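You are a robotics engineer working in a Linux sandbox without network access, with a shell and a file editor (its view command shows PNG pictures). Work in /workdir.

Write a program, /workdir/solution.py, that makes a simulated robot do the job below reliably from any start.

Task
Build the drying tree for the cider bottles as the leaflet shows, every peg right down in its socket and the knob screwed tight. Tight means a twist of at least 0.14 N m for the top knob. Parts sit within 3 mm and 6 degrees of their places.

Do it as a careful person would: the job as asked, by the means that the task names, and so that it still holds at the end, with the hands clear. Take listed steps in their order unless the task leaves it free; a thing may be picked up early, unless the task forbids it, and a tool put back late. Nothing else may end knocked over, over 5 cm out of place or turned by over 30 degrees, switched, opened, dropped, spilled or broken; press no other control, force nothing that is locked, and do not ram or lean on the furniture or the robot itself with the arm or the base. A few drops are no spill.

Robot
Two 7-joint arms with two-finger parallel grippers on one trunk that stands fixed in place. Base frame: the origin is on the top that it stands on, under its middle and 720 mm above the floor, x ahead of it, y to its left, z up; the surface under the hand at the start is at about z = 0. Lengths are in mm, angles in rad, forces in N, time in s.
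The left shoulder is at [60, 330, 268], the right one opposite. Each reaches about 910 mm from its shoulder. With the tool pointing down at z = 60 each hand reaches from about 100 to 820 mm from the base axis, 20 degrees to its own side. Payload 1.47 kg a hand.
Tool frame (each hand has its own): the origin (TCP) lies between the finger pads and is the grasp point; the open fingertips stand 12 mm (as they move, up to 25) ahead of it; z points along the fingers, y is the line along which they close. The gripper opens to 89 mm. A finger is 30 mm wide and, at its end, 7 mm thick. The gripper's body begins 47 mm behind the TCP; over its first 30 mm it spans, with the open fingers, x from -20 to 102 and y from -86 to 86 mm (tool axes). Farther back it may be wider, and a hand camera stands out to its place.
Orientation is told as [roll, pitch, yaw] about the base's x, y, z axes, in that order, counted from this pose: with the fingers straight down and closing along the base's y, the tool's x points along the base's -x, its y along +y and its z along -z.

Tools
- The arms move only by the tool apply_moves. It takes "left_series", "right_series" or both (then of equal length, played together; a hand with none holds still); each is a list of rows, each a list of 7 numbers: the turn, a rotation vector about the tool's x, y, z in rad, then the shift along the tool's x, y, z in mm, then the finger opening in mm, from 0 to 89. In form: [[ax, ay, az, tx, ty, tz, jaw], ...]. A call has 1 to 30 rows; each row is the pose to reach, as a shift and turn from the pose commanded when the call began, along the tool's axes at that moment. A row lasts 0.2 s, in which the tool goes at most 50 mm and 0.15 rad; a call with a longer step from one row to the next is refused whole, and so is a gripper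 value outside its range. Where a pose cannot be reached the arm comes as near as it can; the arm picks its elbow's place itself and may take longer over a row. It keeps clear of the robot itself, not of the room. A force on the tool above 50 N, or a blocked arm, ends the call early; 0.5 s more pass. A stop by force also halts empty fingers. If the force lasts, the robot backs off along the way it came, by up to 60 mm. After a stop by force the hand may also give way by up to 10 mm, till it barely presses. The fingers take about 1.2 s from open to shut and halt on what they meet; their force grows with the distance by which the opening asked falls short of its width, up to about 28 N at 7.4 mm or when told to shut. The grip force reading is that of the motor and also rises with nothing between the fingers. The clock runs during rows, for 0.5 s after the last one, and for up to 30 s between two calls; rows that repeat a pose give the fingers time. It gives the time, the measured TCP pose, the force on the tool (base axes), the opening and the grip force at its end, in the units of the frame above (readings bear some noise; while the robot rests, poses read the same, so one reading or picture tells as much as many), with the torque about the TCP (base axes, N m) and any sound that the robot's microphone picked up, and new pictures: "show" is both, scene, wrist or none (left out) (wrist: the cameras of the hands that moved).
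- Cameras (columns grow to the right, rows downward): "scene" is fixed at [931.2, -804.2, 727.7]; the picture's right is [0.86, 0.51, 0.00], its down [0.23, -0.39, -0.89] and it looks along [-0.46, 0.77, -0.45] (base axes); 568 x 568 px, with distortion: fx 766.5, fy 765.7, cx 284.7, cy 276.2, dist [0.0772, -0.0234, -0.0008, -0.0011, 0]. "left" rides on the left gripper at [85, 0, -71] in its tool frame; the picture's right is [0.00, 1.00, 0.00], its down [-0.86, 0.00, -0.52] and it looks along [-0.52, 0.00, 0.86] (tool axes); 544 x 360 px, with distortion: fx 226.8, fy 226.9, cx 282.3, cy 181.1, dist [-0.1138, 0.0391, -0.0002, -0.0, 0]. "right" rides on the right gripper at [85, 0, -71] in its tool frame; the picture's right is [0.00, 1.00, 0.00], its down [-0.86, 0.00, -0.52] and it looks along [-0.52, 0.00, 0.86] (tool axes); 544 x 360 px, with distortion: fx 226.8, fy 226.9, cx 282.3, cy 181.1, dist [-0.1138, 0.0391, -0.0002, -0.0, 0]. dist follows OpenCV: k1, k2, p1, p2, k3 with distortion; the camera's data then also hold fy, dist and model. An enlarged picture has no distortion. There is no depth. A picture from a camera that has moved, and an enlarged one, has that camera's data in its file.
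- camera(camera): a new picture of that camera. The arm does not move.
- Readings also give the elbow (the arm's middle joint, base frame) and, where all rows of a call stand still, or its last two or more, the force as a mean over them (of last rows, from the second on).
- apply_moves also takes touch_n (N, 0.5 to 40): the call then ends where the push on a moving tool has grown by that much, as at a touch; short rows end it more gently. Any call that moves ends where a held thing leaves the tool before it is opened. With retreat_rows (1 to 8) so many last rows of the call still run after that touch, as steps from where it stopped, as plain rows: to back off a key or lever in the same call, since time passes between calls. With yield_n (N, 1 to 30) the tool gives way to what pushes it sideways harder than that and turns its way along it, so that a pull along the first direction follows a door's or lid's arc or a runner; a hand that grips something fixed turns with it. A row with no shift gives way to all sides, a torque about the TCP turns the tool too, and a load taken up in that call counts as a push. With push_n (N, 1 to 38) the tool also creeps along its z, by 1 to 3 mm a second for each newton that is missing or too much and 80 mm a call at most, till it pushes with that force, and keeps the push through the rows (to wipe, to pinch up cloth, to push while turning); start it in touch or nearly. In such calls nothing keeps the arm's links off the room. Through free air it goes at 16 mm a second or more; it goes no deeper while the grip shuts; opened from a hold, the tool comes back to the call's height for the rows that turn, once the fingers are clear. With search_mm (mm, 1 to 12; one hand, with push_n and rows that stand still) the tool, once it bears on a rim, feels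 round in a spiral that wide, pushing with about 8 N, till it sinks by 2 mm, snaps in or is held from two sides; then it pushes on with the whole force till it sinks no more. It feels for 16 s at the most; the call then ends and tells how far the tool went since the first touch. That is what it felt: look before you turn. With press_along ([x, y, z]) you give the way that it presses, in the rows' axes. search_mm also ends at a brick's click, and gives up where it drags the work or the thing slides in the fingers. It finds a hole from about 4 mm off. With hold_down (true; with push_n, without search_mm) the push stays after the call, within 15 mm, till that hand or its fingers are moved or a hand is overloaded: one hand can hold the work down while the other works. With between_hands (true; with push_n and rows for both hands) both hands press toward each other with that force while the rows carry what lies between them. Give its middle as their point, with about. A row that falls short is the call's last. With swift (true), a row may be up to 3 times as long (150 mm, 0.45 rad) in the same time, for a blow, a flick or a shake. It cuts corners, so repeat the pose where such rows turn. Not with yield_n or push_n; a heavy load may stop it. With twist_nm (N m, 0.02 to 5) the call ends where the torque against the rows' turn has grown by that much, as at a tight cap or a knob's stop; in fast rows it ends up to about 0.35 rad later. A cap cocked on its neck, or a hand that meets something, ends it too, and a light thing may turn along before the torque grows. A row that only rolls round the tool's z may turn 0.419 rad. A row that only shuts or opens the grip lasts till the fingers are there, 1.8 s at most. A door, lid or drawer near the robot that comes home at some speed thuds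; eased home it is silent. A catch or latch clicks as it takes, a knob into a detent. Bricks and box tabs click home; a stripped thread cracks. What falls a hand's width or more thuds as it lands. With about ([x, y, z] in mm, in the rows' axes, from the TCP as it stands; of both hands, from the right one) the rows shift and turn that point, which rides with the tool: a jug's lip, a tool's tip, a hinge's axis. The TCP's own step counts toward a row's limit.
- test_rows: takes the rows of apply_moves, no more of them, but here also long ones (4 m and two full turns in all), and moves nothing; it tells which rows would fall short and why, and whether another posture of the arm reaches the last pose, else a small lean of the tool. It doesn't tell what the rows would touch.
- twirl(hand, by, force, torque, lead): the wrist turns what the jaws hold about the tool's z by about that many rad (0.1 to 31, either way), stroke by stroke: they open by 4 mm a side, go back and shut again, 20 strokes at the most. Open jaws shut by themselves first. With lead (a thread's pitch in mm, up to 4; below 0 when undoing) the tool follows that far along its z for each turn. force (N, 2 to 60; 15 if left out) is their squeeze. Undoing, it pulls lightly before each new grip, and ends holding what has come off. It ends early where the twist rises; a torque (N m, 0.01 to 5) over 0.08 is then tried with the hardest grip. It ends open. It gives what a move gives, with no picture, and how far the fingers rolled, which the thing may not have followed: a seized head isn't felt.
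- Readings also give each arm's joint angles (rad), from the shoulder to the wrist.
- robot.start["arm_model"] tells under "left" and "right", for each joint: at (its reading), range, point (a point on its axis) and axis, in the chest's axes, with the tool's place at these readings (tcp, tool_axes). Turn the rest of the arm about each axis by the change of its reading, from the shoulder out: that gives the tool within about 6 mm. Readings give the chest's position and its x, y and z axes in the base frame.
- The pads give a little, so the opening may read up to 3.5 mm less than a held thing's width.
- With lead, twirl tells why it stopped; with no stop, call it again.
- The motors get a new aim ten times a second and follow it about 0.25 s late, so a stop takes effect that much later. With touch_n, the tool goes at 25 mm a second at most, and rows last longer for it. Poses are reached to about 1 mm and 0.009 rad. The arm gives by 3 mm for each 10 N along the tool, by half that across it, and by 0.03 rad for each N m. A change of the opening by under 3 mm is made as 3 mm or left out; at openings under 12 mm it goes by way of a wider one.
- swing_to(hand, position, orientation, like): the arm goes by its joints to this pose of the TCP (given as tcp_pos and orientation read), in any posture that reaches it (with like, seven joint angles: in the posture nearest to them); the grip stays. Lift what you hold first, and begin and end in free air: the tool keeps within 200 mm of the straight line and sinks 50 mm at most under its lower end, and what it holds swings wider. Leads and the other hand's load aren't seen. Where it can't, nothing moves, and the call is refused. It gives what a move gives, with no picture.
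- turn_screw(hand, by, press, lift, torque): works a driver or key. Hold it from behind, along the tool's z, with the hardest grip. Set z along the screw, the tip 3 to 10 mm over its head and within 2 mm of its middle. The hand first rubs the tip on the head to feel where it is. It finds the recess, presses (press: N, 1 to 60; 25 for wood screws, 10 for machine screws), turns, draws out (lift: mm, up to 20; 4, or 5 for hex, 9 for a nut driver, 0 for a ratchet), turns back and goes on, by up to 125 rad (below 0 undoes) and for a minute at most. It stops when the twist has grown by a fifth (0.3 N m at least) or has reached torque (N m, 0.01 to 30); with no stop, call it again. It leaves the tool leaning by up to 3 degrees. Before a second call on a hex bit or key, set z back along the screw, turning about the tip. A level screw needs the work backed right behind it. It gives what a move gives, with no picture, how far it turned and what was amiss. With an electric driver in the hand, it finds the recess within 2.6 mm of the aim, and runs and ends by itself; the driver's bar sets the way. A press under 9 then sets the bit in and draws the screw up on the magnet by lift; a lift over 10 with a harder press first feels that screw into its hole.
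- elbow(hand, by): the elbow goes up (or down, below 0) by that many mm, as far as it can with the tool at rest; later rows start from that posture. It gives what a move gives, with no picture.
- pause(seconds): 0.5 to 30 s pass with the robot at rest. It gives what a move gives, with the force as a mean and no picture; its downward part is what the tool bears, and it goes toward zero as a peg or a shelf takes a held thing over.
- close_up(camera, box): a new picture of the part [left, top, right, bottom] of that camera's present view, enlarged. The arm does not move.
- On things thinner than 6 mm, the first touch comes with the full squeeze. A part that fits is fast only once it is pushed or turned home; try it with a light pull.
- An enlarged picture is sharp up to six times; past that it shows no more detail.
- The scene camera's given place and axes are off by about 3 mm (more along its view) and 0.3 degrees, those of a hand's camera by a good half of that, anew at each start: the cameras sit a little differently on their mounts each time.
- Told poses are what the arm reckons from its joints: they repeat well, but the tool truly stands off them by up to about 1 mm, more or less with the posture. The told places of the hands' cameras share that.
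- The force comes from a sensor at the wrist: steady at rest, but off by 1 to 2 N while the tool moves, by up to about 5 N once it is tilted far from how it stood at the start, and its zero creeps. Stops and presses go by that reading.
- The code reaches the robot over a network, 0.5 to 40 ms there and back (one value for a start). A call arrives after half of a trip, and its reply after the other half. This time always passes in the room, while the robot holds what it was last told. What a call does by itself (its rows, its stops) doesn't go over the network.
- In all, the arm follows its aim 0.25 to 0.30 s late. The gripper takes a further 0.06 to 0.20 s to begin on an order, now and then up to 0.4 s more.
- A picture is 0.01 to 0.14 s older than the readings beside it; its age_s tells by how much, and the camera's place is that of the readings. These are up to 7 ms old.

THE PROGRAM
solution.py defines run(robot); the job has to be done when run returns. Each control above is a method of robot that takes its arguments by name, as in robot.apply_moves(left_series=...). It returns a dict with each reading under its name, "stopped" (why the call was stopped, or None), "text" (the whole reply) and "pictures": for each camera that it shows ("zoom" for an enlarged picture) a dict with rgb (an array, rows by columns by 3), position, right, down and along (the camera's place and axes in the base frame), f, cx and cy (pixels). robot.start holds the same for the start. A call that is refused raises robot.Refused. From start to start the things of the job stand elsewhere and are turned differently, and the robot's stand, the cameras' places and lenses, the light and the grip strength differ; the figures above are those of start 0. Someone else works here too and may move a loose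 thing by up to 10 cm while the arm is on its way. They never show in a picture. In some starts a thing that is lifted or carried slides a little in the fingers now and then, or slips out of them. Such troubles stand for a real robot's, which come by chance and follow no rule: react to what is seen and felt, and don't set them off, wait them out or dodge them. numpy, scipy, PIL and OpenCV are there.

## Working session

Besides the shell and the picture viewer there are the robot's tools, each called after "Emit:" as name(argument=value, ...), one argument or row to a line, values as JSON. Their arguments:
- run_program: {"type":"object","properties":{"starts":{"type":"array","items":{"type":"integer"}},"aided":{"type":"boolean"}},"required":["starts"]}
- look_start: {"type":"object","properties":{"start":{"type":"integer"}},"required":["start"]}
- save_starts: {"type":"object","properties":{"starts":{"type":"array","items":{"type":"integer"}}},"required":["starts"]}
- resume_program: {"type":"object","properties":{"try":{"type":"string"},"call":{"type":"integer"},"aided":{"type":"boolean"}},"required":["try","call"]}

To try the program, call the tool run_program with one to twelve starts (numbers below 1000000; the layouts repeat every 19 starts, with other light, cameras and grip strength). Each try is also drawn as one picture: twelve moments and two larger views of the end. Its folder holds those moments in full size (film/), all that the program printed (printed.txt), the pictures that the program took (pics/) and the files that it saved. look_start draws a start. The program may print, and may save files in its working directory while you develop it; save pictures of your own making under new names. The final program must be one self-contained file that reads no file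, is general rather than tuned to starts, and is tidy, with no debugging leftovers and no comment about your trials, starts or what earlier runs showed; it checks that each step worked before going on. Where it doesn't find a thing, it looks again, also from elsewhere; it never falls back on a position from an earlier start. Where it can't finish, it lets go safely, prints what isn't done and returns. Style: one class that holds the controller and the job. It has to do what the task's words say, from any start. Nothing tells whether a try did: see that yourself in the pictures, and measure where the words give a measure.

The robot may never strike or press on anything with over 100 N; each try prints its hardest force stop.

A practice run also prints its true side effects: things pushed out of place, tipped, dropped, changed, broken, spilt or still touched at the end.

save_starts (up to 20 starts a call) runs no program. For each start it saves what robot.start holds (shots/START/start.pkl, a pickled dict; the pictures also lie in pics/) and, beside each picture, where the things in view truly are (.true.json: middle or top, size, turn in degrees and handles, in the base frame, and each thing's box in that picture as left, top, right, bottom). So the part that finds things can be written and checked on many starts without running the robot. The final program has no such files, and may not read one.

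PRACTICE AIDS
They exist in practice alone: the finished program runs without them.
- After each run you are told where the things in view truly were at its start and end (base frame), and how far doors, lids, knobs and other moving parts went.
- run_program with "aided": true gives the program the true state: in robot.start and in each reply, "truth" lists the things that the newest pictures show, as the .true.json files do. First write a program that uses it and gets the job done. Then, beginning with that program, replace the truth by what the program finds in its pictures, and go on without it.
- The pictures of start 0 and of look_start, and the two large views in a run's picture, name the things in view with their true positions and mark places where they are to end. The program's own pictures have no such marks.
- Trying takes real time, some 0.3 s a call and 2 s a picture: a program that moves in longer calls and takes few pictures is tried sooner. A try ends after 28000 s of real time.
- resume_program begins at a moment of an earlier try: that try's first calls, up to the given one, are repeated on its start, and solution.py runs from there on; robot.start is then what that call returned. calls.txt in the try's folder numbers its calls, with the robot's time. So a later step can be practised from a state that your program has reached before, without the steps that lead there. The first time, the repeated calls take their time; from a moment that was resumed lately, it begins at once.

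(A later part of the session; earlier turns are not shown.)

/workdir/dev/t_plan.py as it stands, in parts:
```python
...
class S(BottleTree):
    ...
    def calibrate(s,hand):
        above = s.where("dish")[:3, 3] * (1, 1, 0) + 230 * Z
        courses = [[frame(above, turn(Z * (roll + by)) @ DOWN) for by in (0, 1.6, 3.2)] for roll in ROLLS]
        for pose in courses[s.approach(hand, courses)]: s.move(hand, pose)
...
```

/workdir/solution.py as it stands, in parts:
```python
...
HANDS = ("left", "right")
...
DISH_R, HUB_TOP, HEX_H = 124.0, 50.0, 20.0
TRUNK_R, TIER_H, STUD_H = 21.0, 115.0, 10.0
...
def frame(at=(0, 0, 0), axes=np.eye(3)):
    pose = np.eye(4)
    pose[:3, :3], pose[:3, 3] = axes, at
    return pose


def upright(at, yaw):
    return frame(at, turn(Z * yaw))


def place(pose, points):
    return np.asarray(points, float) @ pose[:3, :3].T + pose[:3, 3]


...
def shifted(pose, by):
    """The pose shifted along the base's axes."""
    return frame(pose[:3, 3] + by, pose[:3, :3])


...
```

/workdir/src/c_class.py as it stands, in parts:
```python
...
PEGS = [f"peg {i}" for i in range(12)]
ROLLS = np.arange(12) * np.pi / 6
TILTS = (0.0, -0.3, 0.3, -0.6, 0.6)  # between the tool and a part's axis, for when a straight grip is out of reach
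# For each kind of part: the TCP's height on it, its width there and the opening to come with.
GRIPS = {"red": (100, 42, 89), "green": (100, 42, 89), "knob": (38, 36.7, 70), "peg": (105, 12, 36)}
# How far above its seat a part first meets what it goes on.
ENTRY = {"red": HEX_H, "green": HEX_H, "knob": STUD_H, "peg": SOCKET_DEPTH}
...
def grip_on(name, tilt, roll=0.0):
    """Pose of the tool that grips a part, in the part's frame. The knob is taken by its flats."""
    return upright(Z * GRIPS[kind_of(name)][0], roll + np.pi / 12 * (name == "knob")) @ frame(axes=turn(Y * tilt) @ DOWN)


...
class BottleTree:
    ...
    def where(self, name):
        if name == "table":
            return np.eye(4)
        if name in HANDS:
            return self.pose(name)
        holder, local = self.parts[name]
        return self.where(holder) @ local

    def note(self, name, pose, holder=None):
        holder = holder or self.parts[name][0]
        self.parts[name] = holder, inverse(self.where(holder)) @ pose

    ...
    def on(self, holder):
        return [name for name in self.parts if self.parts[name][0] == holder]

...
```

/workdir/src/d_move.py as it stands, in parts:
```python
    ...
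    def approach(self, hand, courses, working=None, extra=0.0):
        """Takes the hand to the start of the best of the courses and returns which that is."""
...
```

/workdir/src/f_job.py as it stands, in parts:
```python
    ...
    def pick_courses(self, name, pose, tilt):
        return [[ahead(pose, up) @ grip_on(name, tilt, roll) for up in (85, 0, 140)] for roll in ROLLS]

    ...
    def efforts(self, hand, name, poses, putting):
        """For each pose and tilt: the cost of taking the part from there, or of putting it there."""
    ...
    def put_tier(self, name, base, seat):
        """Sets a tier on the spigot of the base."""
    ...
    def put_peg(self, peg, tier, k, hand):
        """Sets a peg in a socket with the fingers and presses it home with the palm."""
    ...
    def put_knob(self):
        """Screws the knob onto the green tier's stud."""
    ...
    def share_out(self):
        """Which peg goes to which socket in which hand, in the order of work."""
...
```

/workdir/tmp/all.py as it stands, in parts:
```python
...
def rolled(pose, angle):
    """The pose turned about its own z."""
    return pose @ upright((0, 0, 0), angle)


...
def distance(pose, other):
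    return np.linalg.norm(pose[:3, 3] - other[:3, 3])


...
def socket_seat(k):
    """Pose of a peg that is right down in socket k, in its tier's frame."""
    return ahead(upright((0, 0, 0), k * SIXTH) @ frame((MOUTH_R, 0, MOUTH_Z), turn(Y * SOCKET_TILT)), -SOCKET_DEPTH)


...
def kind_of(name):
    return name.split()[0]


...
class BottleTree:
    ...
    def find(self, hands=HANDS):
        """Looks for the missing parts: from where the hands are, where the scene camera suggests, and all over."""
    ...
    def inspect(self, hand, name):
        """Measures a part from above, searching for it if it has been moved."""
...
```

```bash
cd /workdir && cat src/e_see.py src/f_job.py src/z_run.py
```

```text
    # ------------------------------------------------------------------ seeing

    def view(self, camera, picture):
        axes = Rotation.from_matrix([picture["right"], picture["down"], picture["along"]]).as_matrix()
        return dict(camera=camera, axes=axes, eye=picture["position"] + self.mount[camera] @ axes,
                    f=np.array([picture["f"], picture.get("fy", picture["f"])]),
                    c=np.array([picture["cx"], picture["cy"]]), dist=picture.get("dist", (0, 0)),
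                    image=cv2.GaussianBlur(picture["rgb"].astype(np.float32) / 255, (0, 0), 0.7))

    def wide(self, camera):
        return self.view(camera, self.call("camera", camera=camera)["pictures"][camera])

    def zoom(self, hand, names, margin=15.0, form=None):
        """An enlarged picture of the parts, with a margin round them."""
        lens, tool = self.lens[hand]
        points = np.vstack([place(self.where(name), (form or shape_of(name))["edges"][:, 0]) for name in names])
        points = (points[:, None] + margin * np.vstack([np.eye(3), -np.eye(3)])).reshape(-1, 3)
        size = np.array(lens["image"].shape[1::-1])
        pixels = np.clip(project(lens, place(tool @ inverse(self.pose(hand)), points)), 0, size)
        half = np.maximum(np.ptp(pixels, axis=0) / 2, size / 10)
        middle = np.clip((pixels.min(0) + pixels.max(0)) / 2, half, size - half)
        corners = np.clip([middle - half, middle + half], 0, size).astype(int)
        return self.view(hand, self.call("close_up", camera=hand, box=corners.ravel().tolist())["pictures"]["zoom"])

    def screens(self, view, name):
        """The solids that may hide a part in a view: the other parts, the fingers and the other arm."""
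        solids = self.capsules("solids", [name])
        for hand in HANDS:
            if hand != view["camera"]:
                solids += [(p - 0.8 * r * Z, p + 0.8 * r * Z, r) for p, _, r in self.balls(hand)]
                continue
            half = self.state[hand + "_grip_width"] / 2
            tip = 25 - 13 * (half / 44.5) ** 2
            solids += placed(self.pose(hand), [rod for side in (-1, 1) for rod in (
                *(((x, side * (half + 5), tip - 40), (x, side * (half + 5), tip + 1), 6.5) for x in (-10, 0, 10)),
                *(((x, side * (half + 12), tip - 60), (x, side * (half + 10), tip - 6), 7) for x in (-9, 9)),
                ((0, side * (half + 22), tip - 32), (0, side * 45, -65), 19))])
        return solids

    def standing(self, name):
        """A part's pose, set upright at the height of what it stands on."""
        pose = self.where(name)
        height = {"dish": HUB_TOP, "red": HUB_TOP + TIER_H, "green": HUB_TOP + 2 * TIER_H}.get(self.parts[name][0], 0)
        return upright((*pose[:2, 3], height), yaw_of(pose))

    def measure(self, view, name, span=14.0, form=None, rise=1.5):
        """Looks for a standing part within span of where it is thought to be and notes its pose."""
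        form, pose, solids = form or shape_of(name), self.standing(name), self.screens(view, name)
        step = max(1.5, span / 8)
        steps, play = np.arange(-span, span + 0.1, step), form["period"] / 2 if form["period"] <= SIXTH else span / 90
        turns = np.linspace(-play, play, 2 * int(np.ceil(play * form["size"] / step / 1.5)) + 1)
        found = best_pose(view, form, [rolled(pose, angle) for angle in turns],
                          lattice(steps, steps, (0,)).reshape(-1, 3), solids, step)
        sway = 0.003 if self.parts[name][0] == "table" else 0.008
        found, share = fit(view, form, found, found, (5, 5, rise, sway, sway, 0.1), solids, step)
        if share < 0.5:
            return False
        self.note(name, rolled(found, wrap(yaw_of(found) - yaw_of(pose), form["period"] or np.pi)
                               + yaw_of(pose) - yaw_of(found)))
        if self.parts[name][0] == "table":
            self.ground[name] = found
        return True

    def measure_lean(self, view, peg):
        """Notes how a peg leans in its rack."""
        rack, local = self.parts[peg]
        pose, solids = self.where(rack) @ frame(np.round(local[:3, 3] / 26) * 26 * (1, 1, 0) + 6 * Z), self.screens(view, peg)
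        pivot = ahead(pose, 12)
        leans = lattice(*[np.linspace(-0.1, 0.1, 9)] * 2, (0,)).reshape(-1, 3)
        for poses in ([pose], [pivot @ frame(axes=turn(lean)) @ frame(Z * -12) for lean in leans]):
            found = best_pose(view, SHAPES["peg"], poses, np.zeros((1, 3)), solids, 2.0)
            found, share = fit(view, SHAPES["peg"], found, pivot, (0.5, 0.5, 0.3, 0.02, 0.02, 1e-3), solids, 2.0)
            if share > 0.45:
                self.note(peg, found)
                return
        self.note(peg, pose)

    def measure_load(self, view, hand):
        """Notes how the held part sits in the fingers: it may have slid and turned between the pads."""
        name, = self.on(hand)
        form, pose, tool, solids = shape_of(name), self.where(name), self.pose(hand), self.screens(view, name)
        spread = (1.5, 1, 5, 0.01, 0.05, 0.02)
        found, share = fit(view, form, pose, tool, spread, solids, 2.0)
        poses = [tool @ frame(axes=turn(Y * angle)) @ self.parts[name][1] for angle in np.arange(-0.3, 0.31, 0.025)]
        shifts = lattice((-6, -4, -2, 0, 2, 4, 6), (0,), np.arange(-16, 17, 2)).reshape(-1, 3) @ tool[:3, :3].T
        slid, its_share = fit(view, form, best_pose(view, form, poses, shifts, solids, 2.0), tool, spread, solids, 2.0)
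        if its_share > share + 0.08:
            found, share = slid, its_share
        if share > 0.35:
            self.note(name, found)
        return share > 0.35

    def spot(self, hand):
        """Looks for the missing parts in all that a hand's camera sees."""
        view = self.wide(hand)
        for name in list(self.missing):
            last = self.where(name)
            for pose in self.candidates(view, name):
                period = shape_of(name)["period"]
                self.note(name, rolled(pose, yaw_of(last) - yaw_of(pose) + wrap(yaw_of(pose) - yaw_of(last), np.pi)
                                       * (period > SIXTH)))
                if self.measure(self.zoom(hand, [name], 25), name, 24):
                    self.missing.remove(name)
                    break
            else:
                self.note(name, last)

    def candidates(self, view, name):
        """Where a view suggests a missing part is, leaving out the other parts' places and the robot."""
        taken = [self.where(other) for other in self.on("table") if other not in self.missing]
        robot = [solid for solid in self.screens(view, name) if solid[0][2] > 150] + MAST
        return [pose for pose in likely_places(view, kind_of(name), 0.0)
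                if all(distance(pose, other) > 60 for other in taken)
                and not hidden(place(pose, [Z * 25]), view["eye"], robot)[0]]

    def hover(self, hand, point, height):
        """Brings a hand's camera over a point, or to its side where that is out of reach."""
        offsets = [(side, roll) for side in (0, -130, 130, -260, 260) for roll in ROLLS]
        courses = [[frame(point, turn(Z * roll) @ DOWN) @ frame((-50, side, -height))] for side, roll in offsets]
        self.approach(hand, courses, extra=np.array([abs(side) / 60 for side, _ in offsets]))

    def find(self, hands=HANDS):
        """Looks for the missing parts: from where the hands are, where the scene camera suggests, and all over."""
        for hand in hands:
            if self.missing:
                self.spot(hand)
        if not self.missing:
            return
        scene = self.wide("scene")
        hints = [pose[:3, 3] for name in self.missing for pose in self.candidates(scene, name)[:1]]
        for hand, point in [("left" if point[1] > 0 else "right", point) for point in hints] + SURVEY:
            try:
                self.hover(hand, point, 390)
            except RuntimeError:
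                continue
            self.spot(hand)
            if not self.missing:
                return
        raise RuntimeError("not found: " + ", ".join(self.missing))

    def sight(self, hand, name):
        """Measures a part, or the rack that it stands in, from where the hand is. Says whether it was there."""
        holder = self.parts[name][0]
        if kind_of(holder) != "rack":
            return self.measure(self.zoom(hand, [name]), name)
        view = self.zoom(hand, [name, holder], 8)
        if not self.measure(view, holder):
            return False
        self.measure_lean(view, name)
        return True

    def inspect(self, hand, name):
        """Measures a part from above, searching for it if it has been moved."""
        for _ in range(3):
            lowest = self.lowest(name)
            if lowest in self.missing:
                self.find([hand])
            height = max([place(self.where(other), Z * 130)[2] for other in self.parts if self.lowest(other) == lowest])
            self.hover(hand, self.where(name)[:3, 3] * (1, 1, 0), height + (150 if self.on(hand) else 100))
            if self.sight(hand, name) and (name != "dish" or self.read_hub(hand)):
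                return
            self.missing.append(lowest)
        raise RuntimeError(f"can't make out the {name}")

    def read_hub(self, hand):
        """Measures how the dish's spigot is turned."""
        dish = self.where("dish")
        if not self.measure(self.zoom(hand, ["dish"], 8, SHAPES["hub"]), "dish", 4.5, SHAPES["hub"]):
            return False
        self.note("dish", rolled(dish, yaw_of(self.where("dish")) - yaw_of(dish)))
        return True

    def calibrate(self, hand):
        """Finds the error of a hand camera's told place from the dish, seen with the hand rolled three ways."""
        for _ in range(3):
            above = self.where("dish")[:3, 3] * (1, 1, 0) + 230 * Z
            courses = [[frame(above, turn(Z * (roll + by)) @ DOWN) for by in (0, 1.6, 3.2)] for roll in ROLLS]
            rows, places = [], []
            for pose in courses[self.approach(hand, courses)]:
                self.move(hand, pose)
                view = self.zoom(hand, ["dish"], 8)
                if not self.measure(view, "dish", rise=10):
                    self.inspect(hand, "dish")
                    break
                rows.append(np.hstack([-view["axes"].T, np.eye(3)[:, :2]]))
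                places.append(self.where("dish")[:3, 3])
            else:
                rows, places = np.vstack(rows), np.hstack(places)
                errors = np.linalg.lstsq(rows, places, rcond=None)[0]
                if abs(rows @ errors - places).max() < 1.5 and np.linalg.norm(errors[:3]) < 8:
                    self.mount[hand] += errors[:3]
                    return
        raise RuntimeError(f"the {hand} camera's measurements disagree")

    # ------------------------------------------------------------------ handling parts

    def check_load(self, hand):
        for name in self.on(hand):
            if abs(self.state[hand + "_grip_width"] - GRIPS[kind_of(name)][1]) > 4:
                self.note(name, self.where(name), "table")
                raise RuntimeError(f"the {name} slipped out of the {hand} hand")

    def pick_courses(self, name, pose, tilt):
        return [[ahead(pose, up) @ grip_on(name, tilt, roll) for up in (85, 0, 140)] for roll in ROLLS]

    def put_courses(self, name, seats, grip, tilt):
        last = palm_on_peg(tilt) if name in PEGS else grip
        return [[ahead(seat, ENTRY[kind_of(name)] + 35) @ grip, seat @ grip, seat @ last, ahead(seat @ last, -85)]
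                for seat in seats]

    def efforts(self, hand, name, poses, putting):
        """For each pose and tilt: the cost of taking the part from there, or of putting it there."""
        courses = [course for pose in poses for tilt in TILTS for course in (
            self.put_courses(name, [rolled(pose, roll) for roll in ROLLS], grip_on(name, tilt), tilt) if putting
            else self.pick_courses(name, pose, tilt))]
        jaw, self.jaw[hand] = self.jaw[hand], GRIPS[kind_of(name)][2]
        cost = self.postures(hand, courses, name, alone=True)[1]
        self.jaw[hand] = jaw
        return cost.reshape(len(poses), len(TILTS), -1).min(2) + 5 * np.abs(TILTS)

    def choose(self, name, seat, hands=HANDS):
        """The hand and the tilt that suit both where a part is and where it goes."""
        cost = np.array([self.efforts(hand, name, [self.where(name)], False)[0]
                         + self.efforts(hand, name, [seat], True)[0] for hand in hands])
        if cost.min() >= NO_WAY:
            raise RuntimeError(f"the {name} or its place is out of reach")
        hand, tilt = np.unravel_index(cost.argmin(), cost.shape)
        return hands[hand], TILTS[tilt]

    def fetch(self, hand, name, tilt):
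        """Picks a part up. It is measured on the way down, in case it has been moved."""
        width, opening = GRIPS[kind_of(name)][1:]
        self.set_jaw(hand, opening)
        pose = self.where(name)
        grip = grip_on(name, tilt, ROLLS[self.approach(hand, self.pick_courses(name, pose, tilt), name)])
        for up in (85, 45):
            self.move(hand, ahead(self.where(name), up) @ grip)
            if not self.sight(hand, name):
                self.missing.append(self.lowest(name))
                raise RuntimeError(f"the {name} is not where it was")
        self.move(hand, ahead(self.where(name), 40) @ grip, settle=0)
        self.move(hand, self.where(name) @ grip, pace=5, touch_n=6)
        if abs(self.set_jaw(hand, 0) - width) > 3:
            raise RuntimeError(f"the fingers missed the {name}")
        self.note(name, self.where(name), hand)
        self.parts[name] = hand, shifted(self.parts[name][1], -Y * place(self.parts[name][1], Z * GRIPS[kind_of(name)][0]))
        self.move(hand, shifted(self.pose(hand), 35 * self.where(name)[:3, 2]), pace=10, settle=0)
        self.move(hand, shifted(self.pose(hand), 105 * Z))

    def bring(self, hand, name, base, seats, tilt):
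        """Lines the held part up just over one of the seats on the base, and returns that seat."""
        for _ in range(3):
            grip, last = inverse(self.parts[name][1]), self.where(base)
            courses = self.put_courses(name, [last @ seat for seat in seats], grip, tilt)
            chosen = self.approach(hand, courses, name)
            self.move(hand, courses[chosen][0])
            seat = seats[chosen]
            for _ in range(4):
                view = self.zoom(hand, [name, base], 10)
                self.measure_load(view, hand)
                if not self.measure(view, base) or distance(last, self.where(base)) > 12:
                    break
                off = (inverse(self.where(base) @ seat) @ self.where(name))[:3, 3] - ENTRY[kind_of(name)] * Z
                self.move(hand, ahead(self.where(base) @ seat, ENTRY[kind_of(name)] + 8) @ inverse(self.parts[name][1]))
                if np.linalg.norm(off[:2]) < 2.5 and off[2] < 15:
                    return self.where(base) @ seat
            self.move(hand, courses[chosen][0])
            self.inspect(hand, base)
        raise RuntimeError(f"can't line up the {name} with the {base}")

    def lower(self, hand, name, seat, push):
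        """Takes the held part down to its seat till it pushes so hard. Returns how far it is still to go."""
        self.line(hand, ahead(seat, -2 - push / 3) @ inverse(self.parts[name][1]), pace=2, touch_n=push)
        return (inverse(seat) @ self.where(name))[2, 3]

    def release(self, hand, name, holder, pose):
        """Lets go of a part that sits at this pose and draws the hand back."""
        self.note(name, pose, holder)
        self.set_jaw(hand, GRIPS[kind_of(name)][2])
        self.move(hand, ahead(self.pose(hand), -85))

    def set_down(self, hand, name):
        """Stands the held tier or knob on a free part of the table."""
        dish = self.where("dish")[:3, 3]
        spots = np.array([dish + share * (pose[:3, 3] - dish) for pose in self.ground.values()
                          for share in (0.6, 0.7, 0.8, 0.9, 1.0)]) * (1, 1, 0)
        room = gap_to_capsules(spots + 20 * Z, self.capsules("hull", [name])) - shape_of(name)["size"]
        spots = spots[(room > 15) & (np.linalg.norm(spots - dish, axis=1) > 140)]
        spots = spots[self.efforts(hand, name, [frame(spot) for spot in spots], False)[:, 0].argsort()[:3]]
        seats, grip = [upright(spot, roll) for spot in spots for roll in ROLLS], inverse(self.parts[name][1])
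        seat = seats[self.approach(hand, [[ahead(seat, up) @ grip for up in (85, 0)] for seat in seats], name)]
        self.move(hand, ahead(seat, 25) @ grip)
        self.lower(hand, name, seat, 4)
        self.release(hand, name, "table", seat)

    # ------------------------------------------------------------------ the job

    def put_tier(self, name, base, seat):
        """Sets a tier on the spigot of the base."""
        hand, tilt = self.choose(name, self.where(base) @ seat)
        self.fetch(hand, name, tilt)
        seat = self.bring(hand, name, base, [rolled(seat, k * SIXTH) for k in range(6)], tilt)
        if self.lower(hand, name, seat, 10) > 4:
            self.move(hand, shifted(self.pose(hand), 60 * Z))
            raise RuntimeError(f"the {name} tier does not go on its spigot")
        self.release(hand, name, base, seat)
        if not self.measure(self.zoom(hand, [name]), name, 6, rise=10) or abs(self.where(name)[2, 3] - seat[2, 3]) > 2.5:
            raise RuntimeError(f"the {name} tier is not right down")

    def put_peg(self, peg, tier, k, hand):
        """Sets a peg in a socket with the fingers and presses it home with the palm."""
        hand, tilt = self.choose(peg, self.where(tier) @ socket_seat(k), [hand])
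        self.fetch(hand, peg, tilt)
        seat = self.bring(hand, peg, tier, [rolled(socket_seat(k), roll) for roll in ROLLS], tilt)
        short = self.lower(hand, peg, seat, 12)
        if short > SOCKET_DEPTH - 6:
            self.move(hand, shifted(self.pose(hand), 60 * seat[:3, 2]))
            raise RuntimeError(f"the {peg} does not go into its socket")
        self.note(peg, seat, tier)
        self.set_jaw(hand, 24)
        self.press_home(hand, peg, seat, tilt, max(short, 0))

    def press_home(self, hand, peg, seat, tilt, short):
        """Presses on a peg's top with the palm, and feels how far it still stands out."""
        palm = palm_on_peg(tilt)

        def height():
            return (inverse(seat) @ self.pose(hand) @ inverse(palm))[2, 3]

        self.move(hand, ahead(seat, short + 25) @ palm, settle=0)
        for _ in range(3):
            self.line(hand, ahead(seat, -6) @ palm, pace=3, touch_n=10)
            self.line(hand, self.pose(hand), settle=9, push_n=38, press_along=(-palm[2, :3]).tolist())
            self.line(hand, ahead(seat, max(height(), 0) + 6) @ palm, pace=5)
            self.line(hand, ahead(seat, -6) @ palm, pace=1, touch_n=2.5)
            short = height()
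            if short < 2:
                break
        self.move(hand, ahead(seat @ palm, -85))
        if abs(short) > 3:
            raise RuntimeError(f"the {peg} is not right down in its socket")

    def put_knob(self):
        """Screws the knob onto the green tier's stud."""
        seat = frame(Z * TIER_H)
        hand, tilt = self.choose("knob", self.where("green") @ seat)
        self.fetch(hand, "knob", tilt)
        if tilt:
            self.set_down(hand, "knob")
            self.fetch(hand, "knob", 0.0)
        seat = self.bring(hand, "knob", "green", [rolled(seat, roll) for roll in ROLLS], 0.0)
        self.lower(hand, "knob", seat, 4)
        self.note("knob", seat, "green")
        for _ in range(6):
            reply = self.call("twirl", hand=hand, by=20, force=20, torque=0.22, lead=THREAD_PITCH)
            if reply["stopped"]:
                break
        self.release(hand, "knob", "green", seat)
        if not self.measure(self.zoom(hand, ["knob"]), "knob", 6, rise=10) or abs(self.where("knob")[2, 3] - seat[2, 3]) > 2.5:
            raise RuntimeError("the knob is not right down")

    def share_out(self):
        """Which peg goes to which socket in which hand, in the order of work."""
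        red = self.where("red")
        tiers = {"red": red, "green": red @ upright(Z * TIER_H, SIXTH / 2)}
        sockets = [(tier, k) for tier in tiers for k in range(6)]
        cost = np.array([
            np.array([self.efforts(hand, peg, [self.where(peg)], False)[0] for peg in PEGS])[:, None]
            + self.efforts(hand, PEGS[0], [tiers[tier] @ socket_seat(k) for tier, k in sockets], True)
            for hand in HANDS]).min(3)
        pairs = zip(*linear_sum_assignment(cost.min(0)))
        jobs = [(cost[:, i, j].argmin(), -cost[:, i, j].min(), PEGS[i], *sockets[j]) for i, j in pairs]
        return [(peg, tier, k, HANDS[hand]) for hand, _, peg, tier, k in sorted(jobs)]

    def build(self):
        self.find()
        for hand in HANDS:
            self.calibrate(hand)
        self.inspect("right", "dish")
        self.put_tier("red", "dish", upright(Z * HUB_TOP, 0))
        jobs = self.share_out()
        for peg, tier, k, hand in reversed(jobs):
            if tier == "red":
                self.put_peg(peg, tier, k, hand)
        self.put_tier("green", "red", upright(Z * TIER_H, SIXTH / 2))
        self.put_knob()
        for peg, tier, k, hand in jobs:
            if tier == "green":
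                self.put_peg(peg, tier, k, hand)


def run(robot):
    BottleTree(robot).build()
```

```bash
cd /workdir && cat dev/lib.py dev/t_plan.py dev/dbg0.py dev/mont.py dev/t_cost.py; ls runs runs/008*; cat shots/0/pics/000_scene.true.json | head -c 1500
```

```text
import pickle,json,time,sys,glob,os
ORDER='a_head b_shapes c_class c_kin d_move e_see f_job'.split()
exec(compile(''.join(open(f'/workdir/src/{n}.py').read() for n in ORDER),'lib_src','exec'))
sys.path.insert(0,'/workdir/dev'); from mont import mont
np.set_printoptions(suppress=True,precision=2,linewidth=200)
class Rb:
    class Refused(Exception): pass
def truth_of(i):
    T={}
    for cam in('scene','left','right'):
        for t in json.load(open(f'/workdir/shots/{i}/pics/000_{cam}.true.json'))['things']: T[t['name'],tuple(t['centre'])]=t
    return list(T.values())
def true_poses(T):
    out={}
    for n,m in(('dish','drip dish'),('red','red tier'),('green','green tier'),('knob','top knob')):
        for t in T:
            if t['name']==m: out[n]=upright((*t['centre'][:2],t['foot_top_z'][0]),np.radians(t['yaw']+(30 if n=='dish' else 0)))
    pegs=[t for t in T if t['name']=='bottle peg']
    if len(pegs)==12:
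        pegs.sort(key=lambda t:t['centre'][0]+2*t['centre'][1])
        for k in(0,1):
            g=pegs[6*k:6*k+6]; out[f'rack {k}']=upright(np.mean([t['centre'] for t in g],0)*(1,1,0),np.radians(g[0]['yaw']))
    return out
def mk(i,cls=None):
    r=Rb(); r.start=pickle.load(open(f'/workdir/shots/{i}/start.pkl','rb')); return (cls or BottleTree)(r)
def draw(view,pts,s=2,col=(255,255,0),im=None):
    if im is None: im=cv2.resize((view['image']*255).astype(np.uint8),None,fx=s,fy=s,interpolation=cv2.INTER_CUBIC)
    for u in project(view,pts): cv2.circle(im,tuple(int(x) for x in np.round((u+.5)*s-.5)),1,col,-1)
    return im
exec(open('dev/lib.py').read())
class S(BottleTree):
    notes=None
    def setq(s,h,q):
        T=s.tool_at(h,q)[0]; s.state[h+'_joint angles']=q; s.state[h+'_tcp_pos']=T[:3,3]; s.state[h+'_orientation']=Rotation.from_matrix(T[:3,:3]@DOWN).as_euler('xyz')
    def call(s,c,**a):
        s.n+=1
        if c=='swing_to': s.setq(a['hand'],np.array(a['like'])); s.sw+=1
        if c=='apply_moves':
            h='left' if 'left_series' in a else 'right'; P=s.pose(h); q=s.joints(h)[None]
            r=np.array(a[h+'_series'][-1]); q,ok=s.solve(h,(P@frame(r[3:6],turn(r[:3])))[None],q,15); s.setq(h,q[0])
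            s.state[h+'_grip_width']=r[6] if r[6] else s.w
        return dict(stopped='torque' if c=='twirl' else None)
    def zoom(s,*a,**k): return dict(axes=np.eye(3))
    def measure(s,*a,**k): return True
    measure_load=measure_lean=measure
    def calibrate(s,hand):
        above = s.where("dish")[:3, 3] * (1, 1, 0) + 230 * Z
        courses = [[frame(above, turn(Z * (roll + by)) @ DOWN) for by in (0, 1.6, 3.2)] for roll in ROLLS]
        for pose in courses[s.approach(hand, courses)]: s.move(hand, pose)
    def fetch(s,h,n,t): s.w=GRIPS[kind_of(n)][1]; s.notes.append(f'{h[0].upper()}{n.replace("peg ","")}'+(f'/{t}' if t else '')); BottleTree.fetch(s,h,n,t)
    def lower(s,h,n,seat,push): s.move(h,seat@inverse(s.parts[n][1])); return 0
    def press_home(s,h,peg,seat,tilt,short): s.move(h,seat@palm_on_peg(tilt)); s.move(h,ahead(seat@palm_on_peg(tilt),-85))
    def travel(s,h,courses,joints,cost):
        try: i=BottleTree.travel(s,h,courses,joints,cost)
        except RuntimeError:
            k=cost.argmin(); print('travel',h,np.sort(cost)[:5],joints[k],courses[k][0][:3,3],s.clearance(h,np.vstack([s.joints(h),joints[k]]))); raise
        if cost[i]>4: s.notes.append(f'[{cost[i]:.0f}]')
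        return i
for i in map(int,sys.argv[1:]):
    j=mk(i,S); j.notes=[]; j.n=j.sw=0; P=true_poses(truth_of(i))
    if len(P)<6: P=true_poses(pickle.load(open(f'tmp/truth{i}.pkl','rb')))
    for n,p in P.items(): j.note(n,p); j.ground[n]=p
    j.missing=[]; t0=time.time()
    try: j.build(); r='ok'
    except RuntimeError as e:
        import traceback; r=repr(e)+str([(f.name,f.lineno) for f in traceback.extract_tb(e.__traceback__)][1:])+str([j.joints(h) for h in HANDS])
    print(i,r,'%.0fs'%(time.time()-t0),j.n,j.sw,' '.join(j.notes),flush=True)

LOG=open('log.txt','w')
np.set_printoptions(suppress=True,precision=2,linewidth=200)
def log(*a): print(*a,file=LOG,flush=True)
import pickle
class D(J):
    def call(s,control,**a):
        try: r=J.call(s,control,**a)
        except s.robot.Refused as e: log('REFUSED',control,e); raise
        h=a.get('hand') or ('left' if 'left_series' in a else 'right')
        if h+'_tcp_pos' in r:
            extra=[l for l in r['text'].split('\n') if not l.startswith(('left','right','chest','t:'))]
            log(' ',r['t'],control[:5],h[0],{k:v for k,v in a.items() if 'series' not in k and k not in('hand','like','orientation','position')},r[h+'_tcp_pos'],r[h+'_orientation'],'F',r[h+'_contact_force'],'M',r[h+'_moment'],'w',r[h+'_grip_width'],r[h+'_grasp_force'],(r['stopped'] or '')[:60],extra or '')
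        return r
    def T(s,n): return [t for t in s.state['truth'] if t['name']==n]
    def go(s,h,courses,load=()):
        q,c=s.postures(h,courses,s.jaw[h],load); i=c.argmin(); log('go',h,c[i],q[i],courses[i][0][:3,3]); r=s.travel(h,courses[i][0],q[i],load); log('  ->',r,s.joints(h)); return i
    def shot(s,cam,name,P=None,rad=60):
        pic=s.call('camera',camera=cam)['pictures'][cam]; out=dict(pic=pic,truth=s.state['truth'],st={k:v for k,v in s.state.items() if k not in('pictures','truth')})
        if P is not None:
            d=P-pic['position']; z=d@pic['along']; u=np.array([d@pic['right'],d@pic['down']])/z*pic['f']+[pic['cx'],pic['cy']]; a=max(rad*pic['f']/z,20)
            H,W=pic['rgb'].shape[:2]; ax=a*W/H
            out['zoom']=s.call('close_up',camera=cam,box=[int(b) for b in(max(0,u[0]-ax),max(0,u[1]-a),min(W,u[0]+ax),min(H,u[1]+a))])['pictures']['zoom']
        pickle.dump(out,open(name+'.pkl','wb'))
import sys,pickle
from PIL import Image
def mont(ims,cols,out,scale=1):
    ims=[Image.fromarray(i) if not isinstance(i,Image.Image) else i for i in ims]
    if scale!=1: ims=[i.resize((int(i.size[0]*scale),int(i.size[1]*scale)),Image.LANCZOS) for i in ims]
    W=max(i.size[0] for i in ims);H=max(i.size[1] for i in ims)
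    m=Image.new('RGB',(W*cols,H*((len(ims)+cols-1)//cols)))
    for j,i in enumerate(ims): m.paste(i,((j%cols)*W,(j//cols)*H))
    m.save(out)
if __name__=='__main__':
    ims=[]
    for f in sys.argv[3:]:
        if f.endswith('.pkl'):
            d=pickle.load(open(f,'rb')); ims.append(d.get('zoom',d['pic'])['rgb'])
        else: ims.append(Image.open(f).convert('RGB'))
    mont(ims,int(sys.argv[2]),sys.argv[1])
exec(open('dev/lib.py').read())
TILTS=(0,-.3,.3,-.6,.6,-.8,.8,-1,1)
for i in map(int,sys.argv[1:]):
    j=mk(i); P=true_poses(truth_of(i))
    for n,p in P.items(): j.note(n,p); j.ground[n]=p
    j.parts['red']=('dish',upright(Z*50,0)); red=j.where('red')
    for t,T in(('red',red),('green',red@upright(Z*115,SIXTH/2))):
        if t=='green': j.parts['green']=('red',upright(Z*115,SIXTH/2)); j.parts['knob']=('green',frame(Z*115))
        C=[j.efforts(h,'peg 0',[T@socket_seat(k) for k in range(6)],True) for h in HANDS]
        for k in range(6): print(i,t,int(np.degrees(wrap(yaw_of(T)+k*SIXTH))),*[' '.join('%3.0f'%c if c<1000 else '  -' for c in c_[k])+' |' for c_ in C])
    for p in PEGS: print(p,*[' '.join('%3.0f'%c if c<1000 else '  -' for c in j.efforts(h,p,[j.where(p)],False)[0])+' |' for h in HANDS])
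runs:
002_start1
003_start13
004_start12
005_start18
006_start18
007_start18
008_start18

runs/008_start18:
calls.txt
film
film.png
log.txt
pics
printed.txt
solution.py
{"time_s": 0.0, "things": [{"name": "drip dish", "centre": [292.0, 221.0, 35.0], "size": [248.0, 248.0, 70.0], "yaw": 170.0, "tilt": 0, "foot_top_z": [0.0, 70.0], "box": [205, 284, 343, 363]}, {"name": "red tier", "centre": [390.0, -150.0, 68.0], "size": [108.0, 96.0, 135.0], "yaw": 82.0, "tilt": 0, "foot_top_z": [0.0, 135.0], "box": [155, 381, 232, 475]}, {"name": "green tier", "centre": [291.0, 670.0, 63.0], "size": [108.0, 96.0, 125.0], "yaw": -170.0, "tilt": 0, "foot_top_z": [0.0, 125.0], "box": [355, 189, 402, 245]}, {"name": "bottle peg", "centre": [239.0, -95.0, 66.0], "size": [12.0, 12.0, 120.0], "yaw": 77.0, "tilt": 0, "foot_top_z": [6.0, 126.0], "box": [127, 340, 141, 397]}, {"name": "bottle peg", "centre": [251.0, -44.0, 66.0], "size": [12.0, 12.0, 120.0], "yaw": 77.0, "tilt": 0, "foot_top_z": [6.0, 126.0], "box": [155, 327, 168, 383]}, {"name": "bottle peg", "centre": [263.0, 6.0, 66.0], "size": [12.0, 12.0, 120.0], "yaw": 77.0, "tilt": 0, "foot_top_z": [6.0, 126.0], "box": [182, 315, 193, 370]}, {"name": "bottle peg", "centre": [188.0, -83.0, 66.0], "size": [12.0, 12.0, 120.0], "yaw": 77.0, "tilt": 0, "foot_top_z": [6.0, 126.0], "box": [106, 327, 120, 384]}, {"name": "bottle peg", "centre": [200.0, -33.0, 66.0], "size": [12.0, 12.0, 120.0], "yaw": 77.0, "tilt": 0, "foot_top_z": [6.0, 126.0], "box": [135, 315, 147, 370]}, {"name": "bottle peg", "centre": [212.0, 18.0, 66.0], "size": [12.0, 12.0, 120.0], "yaw": 77.0, "tilt": 0, "foot_top_z": [6.0, 126.0], "box": [1
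```

View /workdir/start0/pics/000_scene.png

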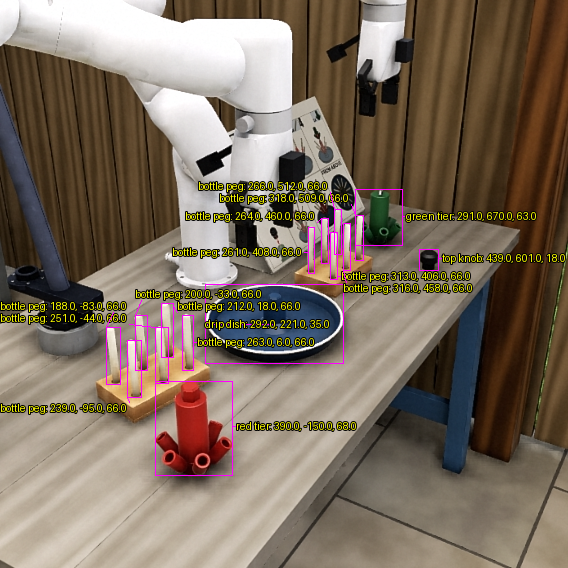

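```bash
cd /workdir && sed -i 's/^TILTS = (0.0, -0.3, 0.3, -0.6, 0.6)/TILTS = (0.0, -0.3, 0.3, -0.6, 0.6, -0.8)/' src/c_class.py && export OMP_NUM_THREADS=1 && (python dev/t_plan.py 0 1 2 3 4 5 6 7 8 9 > tmp/plan_a.txt 2>&1 & python dev/t_plan.py 10 11 12 13 14 15 16 17 18 > tmp/plan_b.txt 2>&1; wait); cut -c1-420 tmp/plan_a.txt tmp/plan_b.txt
```

```text
travel right [1015.81 1021.77 1027.95 1029.01 1033.25] [[ 1.57  0.98 -0.2   0.72 -0.15  1.99  0.58]
 [ 1.55  1.06 -0.28  0.72 -0.11  1.92  0.54]
 [ 1.87  0.8  -0.67  1.38  0.09  1.11  2.5 ]
 [ 1.9   0.75 -0.69  1.22  0.07  1.32  2.51]] [195.4  302.06 209.78] [46.03 -3.34 -7.79 -5.32 12.36]
0 RuntimeError('the right arm finds no free way')[('build', 1080), ('put_peg', 1010), ('bring', 951), ('approach', 695), ('travel', 25), ('travel', 671)][array([-2.77,  0.65,  2.43,  1.86, -0.42,  1.78,  0.46]), array([ 0.88, -0.23, -0.01,  2.2 ,  0.16,  1.43,  0.53])] 9s 58 15 Rred R4 R2/-0.3
1 ok 18s 324 83 Lred R5 L10 L11 L8 L2 L6 Lgreen Lknob/0.3 Lknob L1 L3 L7 L4 L9 L0
2 ok 14s 317 88 Lred R4 R3 L8 L1 L0 L7 Lgreen Lknob L2 L6 L9 L10 L11 R5
travel right [1001.44 1018.15 1018.34 1018.48 1023.21] [[ 0.63  0.76 -0.38  0.79  0.81  1.8   2.46]
 [ 0.79  0.54 -0.43  1.29  0.76  1.57  2.31]
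 [ 0.44  1.05 -0.13  0.61  0.52  2.64  0.24]
 [ 0.59  1.02 -0.16  0.61  0.17  2.64 -0.27]] [550.35  70.51 324.78] [ 46.03  25.   -19.    13.02   9.1 ]
3 RuntimeError('the right arm finds no free way')[('build', 1085), ('put_peg', 1010), ('bring', 951), ('approach', 695), ('travel', 25), ('travel', 671)][array([-0.79, -0.41,  0.  ,  1.89, -0.  ,  1.67,  0.  ]), array([ 1.24,  0.38,  0.  ,  1.49, -0.02,  1.88, -0.03])] 17s 299 80 Lred R5 R3 R1 [4] L6 L11 L8 Lgreen Lknob/0.3 Lknob L10 L7 L9 R0 R4/-0.6
4 RuntimeError('the peg 5 or its place is out of reach')[('build', 1085), ('put_peg', 1008), ('choose', 922)][array([-0.79, -0.41, -0.  ,  1.89, -0.  ,  1.66, -0.  ]), array([ 0.23,  0.44,  0.39,  1.35,  0.45,  1.47, -2.27])] 15s 300 86 Lred R3 R1 L9 L8 L4 L10 Lgreen Lknob L11 L2 L6 L7 R0
travel left [1000.31 1003.06 1004.4  1007.83 1008.11] [[ 0.8   0.67 -0.    0.79 -0.11  1.97 -0.38]
 [ 0.78  0.42 -0.    1.33 -0.11  1.68 -0.37]
 [ 1.06  0.91 -0.39  0.78 -0.23  2.22  2.04]
 [ 1.16  0.89 -0.52  0.78 -0.13  2.25  1.98]] [467.29 -49.2  324.78] [111.18  25.   -19.   -14.68 -14.61]
5 RuntimeError('the left arm finds no free way')[('build', 1085), ('put_peg', 1010), ('bring', 951), ('approach', 695), ('travel', 25), ('travel', 671)][array([-0.01, -0.24,  0.03,  2.28, -0.3 ,  0.95,  1.16]), array([-2.77,  0.65,  2.43,  1.86, -0.42,  1.78,  0.46])] 17s 297 78 Lred R5 R4 L2 L1 L11 L0 Lgreen Lknob/0.3 Lknob L10 L8 L6 L9 L7/0.3
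6 ok 16s 311 82 Lred R5 L1 L6 L3 L8 L9 Lgreen Lknob L10 L7 L2 L11/0.3 L0 R4
7 ok 13s 306 77 Lred R4 R5/0.3 L0 L6 L9 L8 Lgreen Lknob L10 L7 L1 L2 L11/0.3 R3
8 ok 16s 316 87 Lred R5 L0 L2 L9 L4 L6 Lgreen Lknob L7 L10 L1 L3 L8 L11
9 ok 17s 329 88 Lred R4 L10 L9 L6 L3 L0 Lgreen Lknob/0.3 Lknob L1/-0.3 L11 L7 L2 L8 R5/0.3
travel left [1001.01 1001.03 1003.3  1005.3  1006.56] [[ 0.33  0.84  0.03  0.54  0.37  2.13 -0.63]
 [ 0.38  0.51 -0.02  1.24  0.36  1.78 -0.76]
 [ 0.28  1.02  0.29  0.55  0.26  2.34 -2.08]
 [ 0.21  0.99  0.38  0.55  0.17  2.38 -2.05]] [550.55  55.27 324.78] [111.18  25.   -19.   -14.68 -12.57]
10 RuntimeError('the left arm finds no free way')[('build', 1085), ('put_peg', 1010), ('bring', 951), ('approach', 695), ('travel', 25), ('travel', 671)][array([-0.19,  0.15,  0.01,  1.86,  0.27,  0.94, -0.95]), array([-0.79, -0.41, -0.  ,  1.89,  0.  ,  1.66, -0.  ])] 17s 304 85 Lred R5 R4 L7 L0 L9 L6 Lgreen Lknob/0.3 Lknob L10/0.3 L2 L1 L8 L11/0.3
11 ok 16s 315 86 Lred R4 R3 L9 L2 L1 L6 Lgreen Lknob L10 L11 L8 L0 L7/0.3 R5
12 ok 16s 313 84 Lred R5 L8 L6 L1 L7 L9 Lgreen Lknob L2 L10 L11 L0/0.3 R3/0.6 R4
travel right [1030.92 1046.13 1048.06 1053.08 1055.4 ] [[ 1.46  0.95  0.2   0.75 -0.27  2.09  0.77]
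 [ 1.45  1.02  0.08  0.75 -0.23  2.    0.67]
 [ 1.97  0.64 -0.4   2.    0.88 -0.4   2.07]
 [ 2.26  0.42 -0.57  2.19  1.15 -0.42  1.86]] [130.9  291.   209.78] [ 46.03 -53.   -21.93 -20.32 -27.48]
13 RuntimeError('the right arm finds no free way')[('build', 1080), ('put_peg', 1010), ('bring', 951), ('approach', 695), ('travel', 25), ('travel', 671)][array([ 0.11, -0.55, -0.59,  1.88, -0.3 ,  1.72,  0.33]), array([ 1.21,  0.48, -0.  ,  1.39, -0.1 ,  2.07, -0.13])] 8s 37 9 Rred R4/-0.8
14 ok 18s 327 86 Lred R3 R1 L6 L9 L8 L7 Lgreen Lknob/0.3 Lknob L10 L0 L11/0.3 R4 R2/0.3 R5
travel left [1001.23 1005.92 1006.04 1007.17 1009.58] [[ 0.25  0.68  0.02  0.84  0.38  2.18 -1.3 ]
 [ 0.28  0.46 -0.01  1.35  0.35  1.92 -1.41]
 [ 0.68  0.51 -0.22  1.32 -0.07  1.97  1.69]
 [ 0.61  0.89 -0.23  0.5  -0.02  2.4   1.64]] [514.87 111.63 324.78] [ 94.24  25.   -19.    -6.25   9.2 ]
15 RuntimeError('the left arm finds no free way')[('build', 1085), ('put_peg', 1010), ('bring', 951), ('approach', 695), ('travel', 25), ('travel', 671)][array([-0.  ,  0.28, -0.02,  1.7 , -0.2 ,  0.92,  0.7 ]), array([-0.79, -0.41,  0.  ,  1.89, -0.  ,  1.66, -0.  ])] 17s 277 73 Lred R5 R2 L3 L1 L6 L0 Lgreen Lknob/0.3 Lknob L10 L9 L8 L11/0.3
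16 ok 16s 319 90 Lred R5 R4 L11 L7 L8 L6 Lgreen Lknob L10 L2/0.3 L0 L1/-0.3 L9 R3
17 ok 15s 310 81 Lred R5 R3 L7 L0 L11 L8 Lgreen Lknob L1 L9 L2 L6/0.3 L10 R4
travel left [1002.52 1005.47 1013.5  1017.6  1023.78] [[ 1.09  0.92  0.15  0.7  -0.76  2.49 -0.98]
 [ 1.08  1.    0.03  0.7  -0.7   2.4  -1.06]
 [ 0.54  0.3   0.38  1.67 -0.44  1.2  -2.88]
 [ 0.58  0.28  0.41  1.47 -0.41  1.43 -2.91]] [469.05 -91.23 324.78] [65.42 16.42 -5.34  7.14 15.87]
18 RuntimeError('the left arm finds no free way')[('build', 1085), ('put_peg', 1010), ('bring', 951), ('approach', 695), ('travel', 25), ('travel', 671)][array([ 0.1 ,  0.28,  0.  ,  1.62, -0.14,  1.82, -0.24]), array([-2.77,  0.65,  2.43,  1.86, -0.42,  1.79,  0.46])] 11s 206 59 Lred R4 L2 L11 L7 L8 L0/0.3 Lgreen Lknob L6/-0.6
```

```bash
cd /workdir && python - <<'E'
import re
p='src/f_job.py'; s=open(p).read()
old=s[s.index("        pose = self.where(name)\n        grip = grip_on"):s.index("        for up in (85, 45):")]
s=s.replace(old,"""        roll = ROLLS[self.approach(hand, self.pick_courses(name, self.where(name), tilt), name)]
        grip = grip_on(name, tilt, roll)
""")
s=s.replace("""        self.note(name, self.where(name), hand)
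        self.parts[name] = hand, shifted(self.parts[name][1], -Y * place(self.parts[name][1], Z * GRIPS[kind_of(name)][0]))
""","""        self.note(name, rolled(self.where(name), roll * (name in PEGS)), hand)
        self.parts[name] = hand, shifted(self.parts[name][1], -Y * place(self.parts[name][1], Z * GRIPS[kind_of(name)][0]))
""")
old=s[s.index("    def share_out(self):"):]
s=s.replace(old,'''    def next_peg(self, tier):
        """Shares the loose pegs out to the free sockets. Returns the hardest job on this tier: peg, socket, hand."""
        pegs = [peg for peg in PEGS if self.parts[peg][0] not in ("red", "green")]
        sockets = [(name, k) for name in ("red", "green") for k in self.free_sockets(name)]
        taking = np.array([[self.efforts(hand, peg, [self.where(peg)], False)[0] for peg in pegs] for hand in HANDS])
        parts, putting = dict(self.parts), []
        for name, k in sockets:
            if name == "green":
                self.parts.update(green=("red", SEATS["green"][1]), knob=SEATS["knob"])
            putting.append([self.efforts(hand, pegs[0], [self.where(name) @ socket_seat(k)], True)[0] for hand in HANDS])
        self.parts = parts
        cost = (taking[:, :, None] + np.swapaxes(putting, 0, 1)[:, None]).min(3)
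        cost[HANDS.index(self.at_work)] -= 0.5
        pairs = [(i, j) for i, j in zip(*linear_sum_assignment(cost.min(0))) if sockets[j][0] == tier]
        i, j = max(pairs, key=lambda pair: cost[(slice(None), *pair)].min())
        return pegs[i], sockets[j][1], HANDS[cost[:, i, j].argmin()]

    def free_sockets(self, tier):
        taken = [self.parts[peg][1] for peg in self.on(tier) if peg in PEGS]
        return [k for k in range(6) if all(distance(socket_seat(k), peg) > 10 for peg in taken)]

    def fill(self, tier):
        while self.free_sockets(tier):
            peg, k, hand = self.next_peg(tier)
            self.put_peg(peg, tier, k, hand)

    def build(self):
        self.find()
        for hand in HANDS:
            self.calibrate(hand)
        self.inspect("right", "dish")
        self.put_tier("red", *SEATS["red"])
        self.fill("red")
        self.put_tier("green", *SEATS["green"])
        self.put_knob()
        self.fill("green")
''')
s=s.replace('''SEATS["green"][1]), knob''','''SEATS["green"][1]), knob''').replace('green=("red", SEATS["green"][1]), knob=SEATS["knob"]','green=SEATS["green"], knob=SEATS["knob"]')
open(p,'w').write(s)
p='src/c_class.py'; s=open(p).read()
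s=s.replace('''# How far above its seat''','''# What each part goes on, and its pose there.
SEATS = {"red": ("dish", frame(Z * HUB_TOP)), "green": ("red", upright(Z * TIER_H, SIXTH / 2)),
         "knob": ("green", frame(Z * TIER_H))}
# How far above its seat''')
open(p,'w').write(s)
E
cat > dev/build.sh <<'E'
#!/bin/bash
# build.sh [dbg]  -> solution.py
cd /workdir
if [ -n "$1" ]; then cat src/{a_head,b_shapes,c_class,c_kin,d_move,e_see,f_job}.py dev/dbg.py dev/$1.py > solution.py
else cat src/{a_head,b_shapes,c_class,c_kin,d_move,e_see,f_job,z_run}.py > solution.py; fi
python -m py_compile solution.py && wc -l solution.py
E
chmod +x dev/build.sh
export OMP_NUM_THREADS=1 && (python dev/t_plan.py 0 1 2 3 4 5 6 7 8 9 > tmp/plan_a.txt 2>&1 & python dev/t_plan.py 10 11 12 13 14 15 16 17 18 > tmp/plan_b.txt 2>&1; wait); cut -c1-420 tmp/plan_a.txt tmp/plan_b.txt
```

```text
0 ok 51s 315 86 Rred R0/-0.3 L6 L9 R4 L7 L1 Lgreen Lknob L11 L3 L8 R5 L10 L2
1 ok 53s 322 81 Lred R5 L10 L7 L9 L1 L11 Lgreen Lknob/0.3 Lknob L2 L3 L8 L6 L4 L0
2 ok 42s 320 91 Lred L11 R4 L7 L2 L9 L0 Lgreen Lknob R5 L3 L10 L1 L8 L6
3 ok 55s 343 102 Lred R1 [4] L11 R3 L7 R2 L9 Lgreen Lknob/0.3 Lknob L0 R4 L8/-0.3 R5 L6 L10
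4 RuntimeError('the peg 5 or its place is out of reach')[('build', 1096), ('fill', 1085), ('put_peg', 1011), ('choose', 925)][array([ 0.11, -0.55, -0.59,  1.88, -0.3 ,  1.72,  0.33]), array([0.5 , 0.42, 0.01, 1.33, 0.59, 1.53, 0.27])] 47s 243 74 Lred R3 L10 L0 L4 L8 L6 Lgreen Lknob L7 R1
5 ok 54s 337 96 Lred R3 L9 L0 R5 L7 L1 Lgreen Lknob/0.3 Lknob L10 R4/0.3 L8 L11 L6 L2/0.3
6 ok 52s 307 78 Lred R5 L9 L0 L8 L7 L11 Lgreen Lknob L2 R4 L10 L1 L6/0.3 L3
7 ok 43s 314 85 Lred R5/0.3 L9 L0 R3 L8 L6 Lgreen Lknob L11/0.3 R4 L1 L7 L10 L2
8 ok 51s 317 88 Lred L9 R5 L2 L6 L10 L7 Lgreen Lknob L1 L3 L8 L11 L0 L4
9 ok 53s 333 92 Lred R5 L10 L3 L0 L2 L9 Lgreen Lknob/0.3 Lknob L6 R4/-0.3 L11/0.3 L1 L7 L8
10 ok 54s 333 92 Lred R3 L0 R4 L7 L9 L8 Lgreen Lknob/0.3 Lknob L11/0.3 L1 R5 L10 L6 L2/0.3
11 ok 51s 322 93 Lred R3 L7 L8 L11 R5 L10 Lgreen Lknob L0/0.3 R4 L9 L6 L2 L1
12 ok 51s 319 90 Lred L8 R5 L1 L11 L7 L0 Lgreen Lknob L10 L2 R4 L6 L9 L3
13 ok 53s 312 83 Rred R4/-0.8 [4] L7/-0.3 L10 L9 L2 L0 Lgreen Lknob L8/-0.6 L6 L11 R5 L1 L3
14 ok 53s 338 97 Lred L9 L0 R2 L10 R1 L7 Lgreen Lknob/0.3 Lknob R5 L11 R3/0.3 L6 R4 L8/0.3
15 ok 55s 331 90 Lred L11 R5 L6 L2 L0 L7 Lgreen Lknob/0.3 Lknob L8 R4/0.6 L1 L10 L9/0.3 L3
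16 ok 52s 324 95 Lred R3 L9 R4 L0 L7 L2 Lgreen Lknob L10 L8/0.3 R5 L11/0.3 L6 L1
17 ok 52s 320 91 Lred R4 R3 L9 L0 L8 L2 Lgreen Lknob R5 L6 L11 L7 L10/0.3 L1
18 ok 42s 319 90 Lred L0/0.3 R4 L8 L11 L10 L6 Lgreen Lknob R3/-0.3 R5/0.6 L9/-0.6 L2 L7/0.6 L1
```

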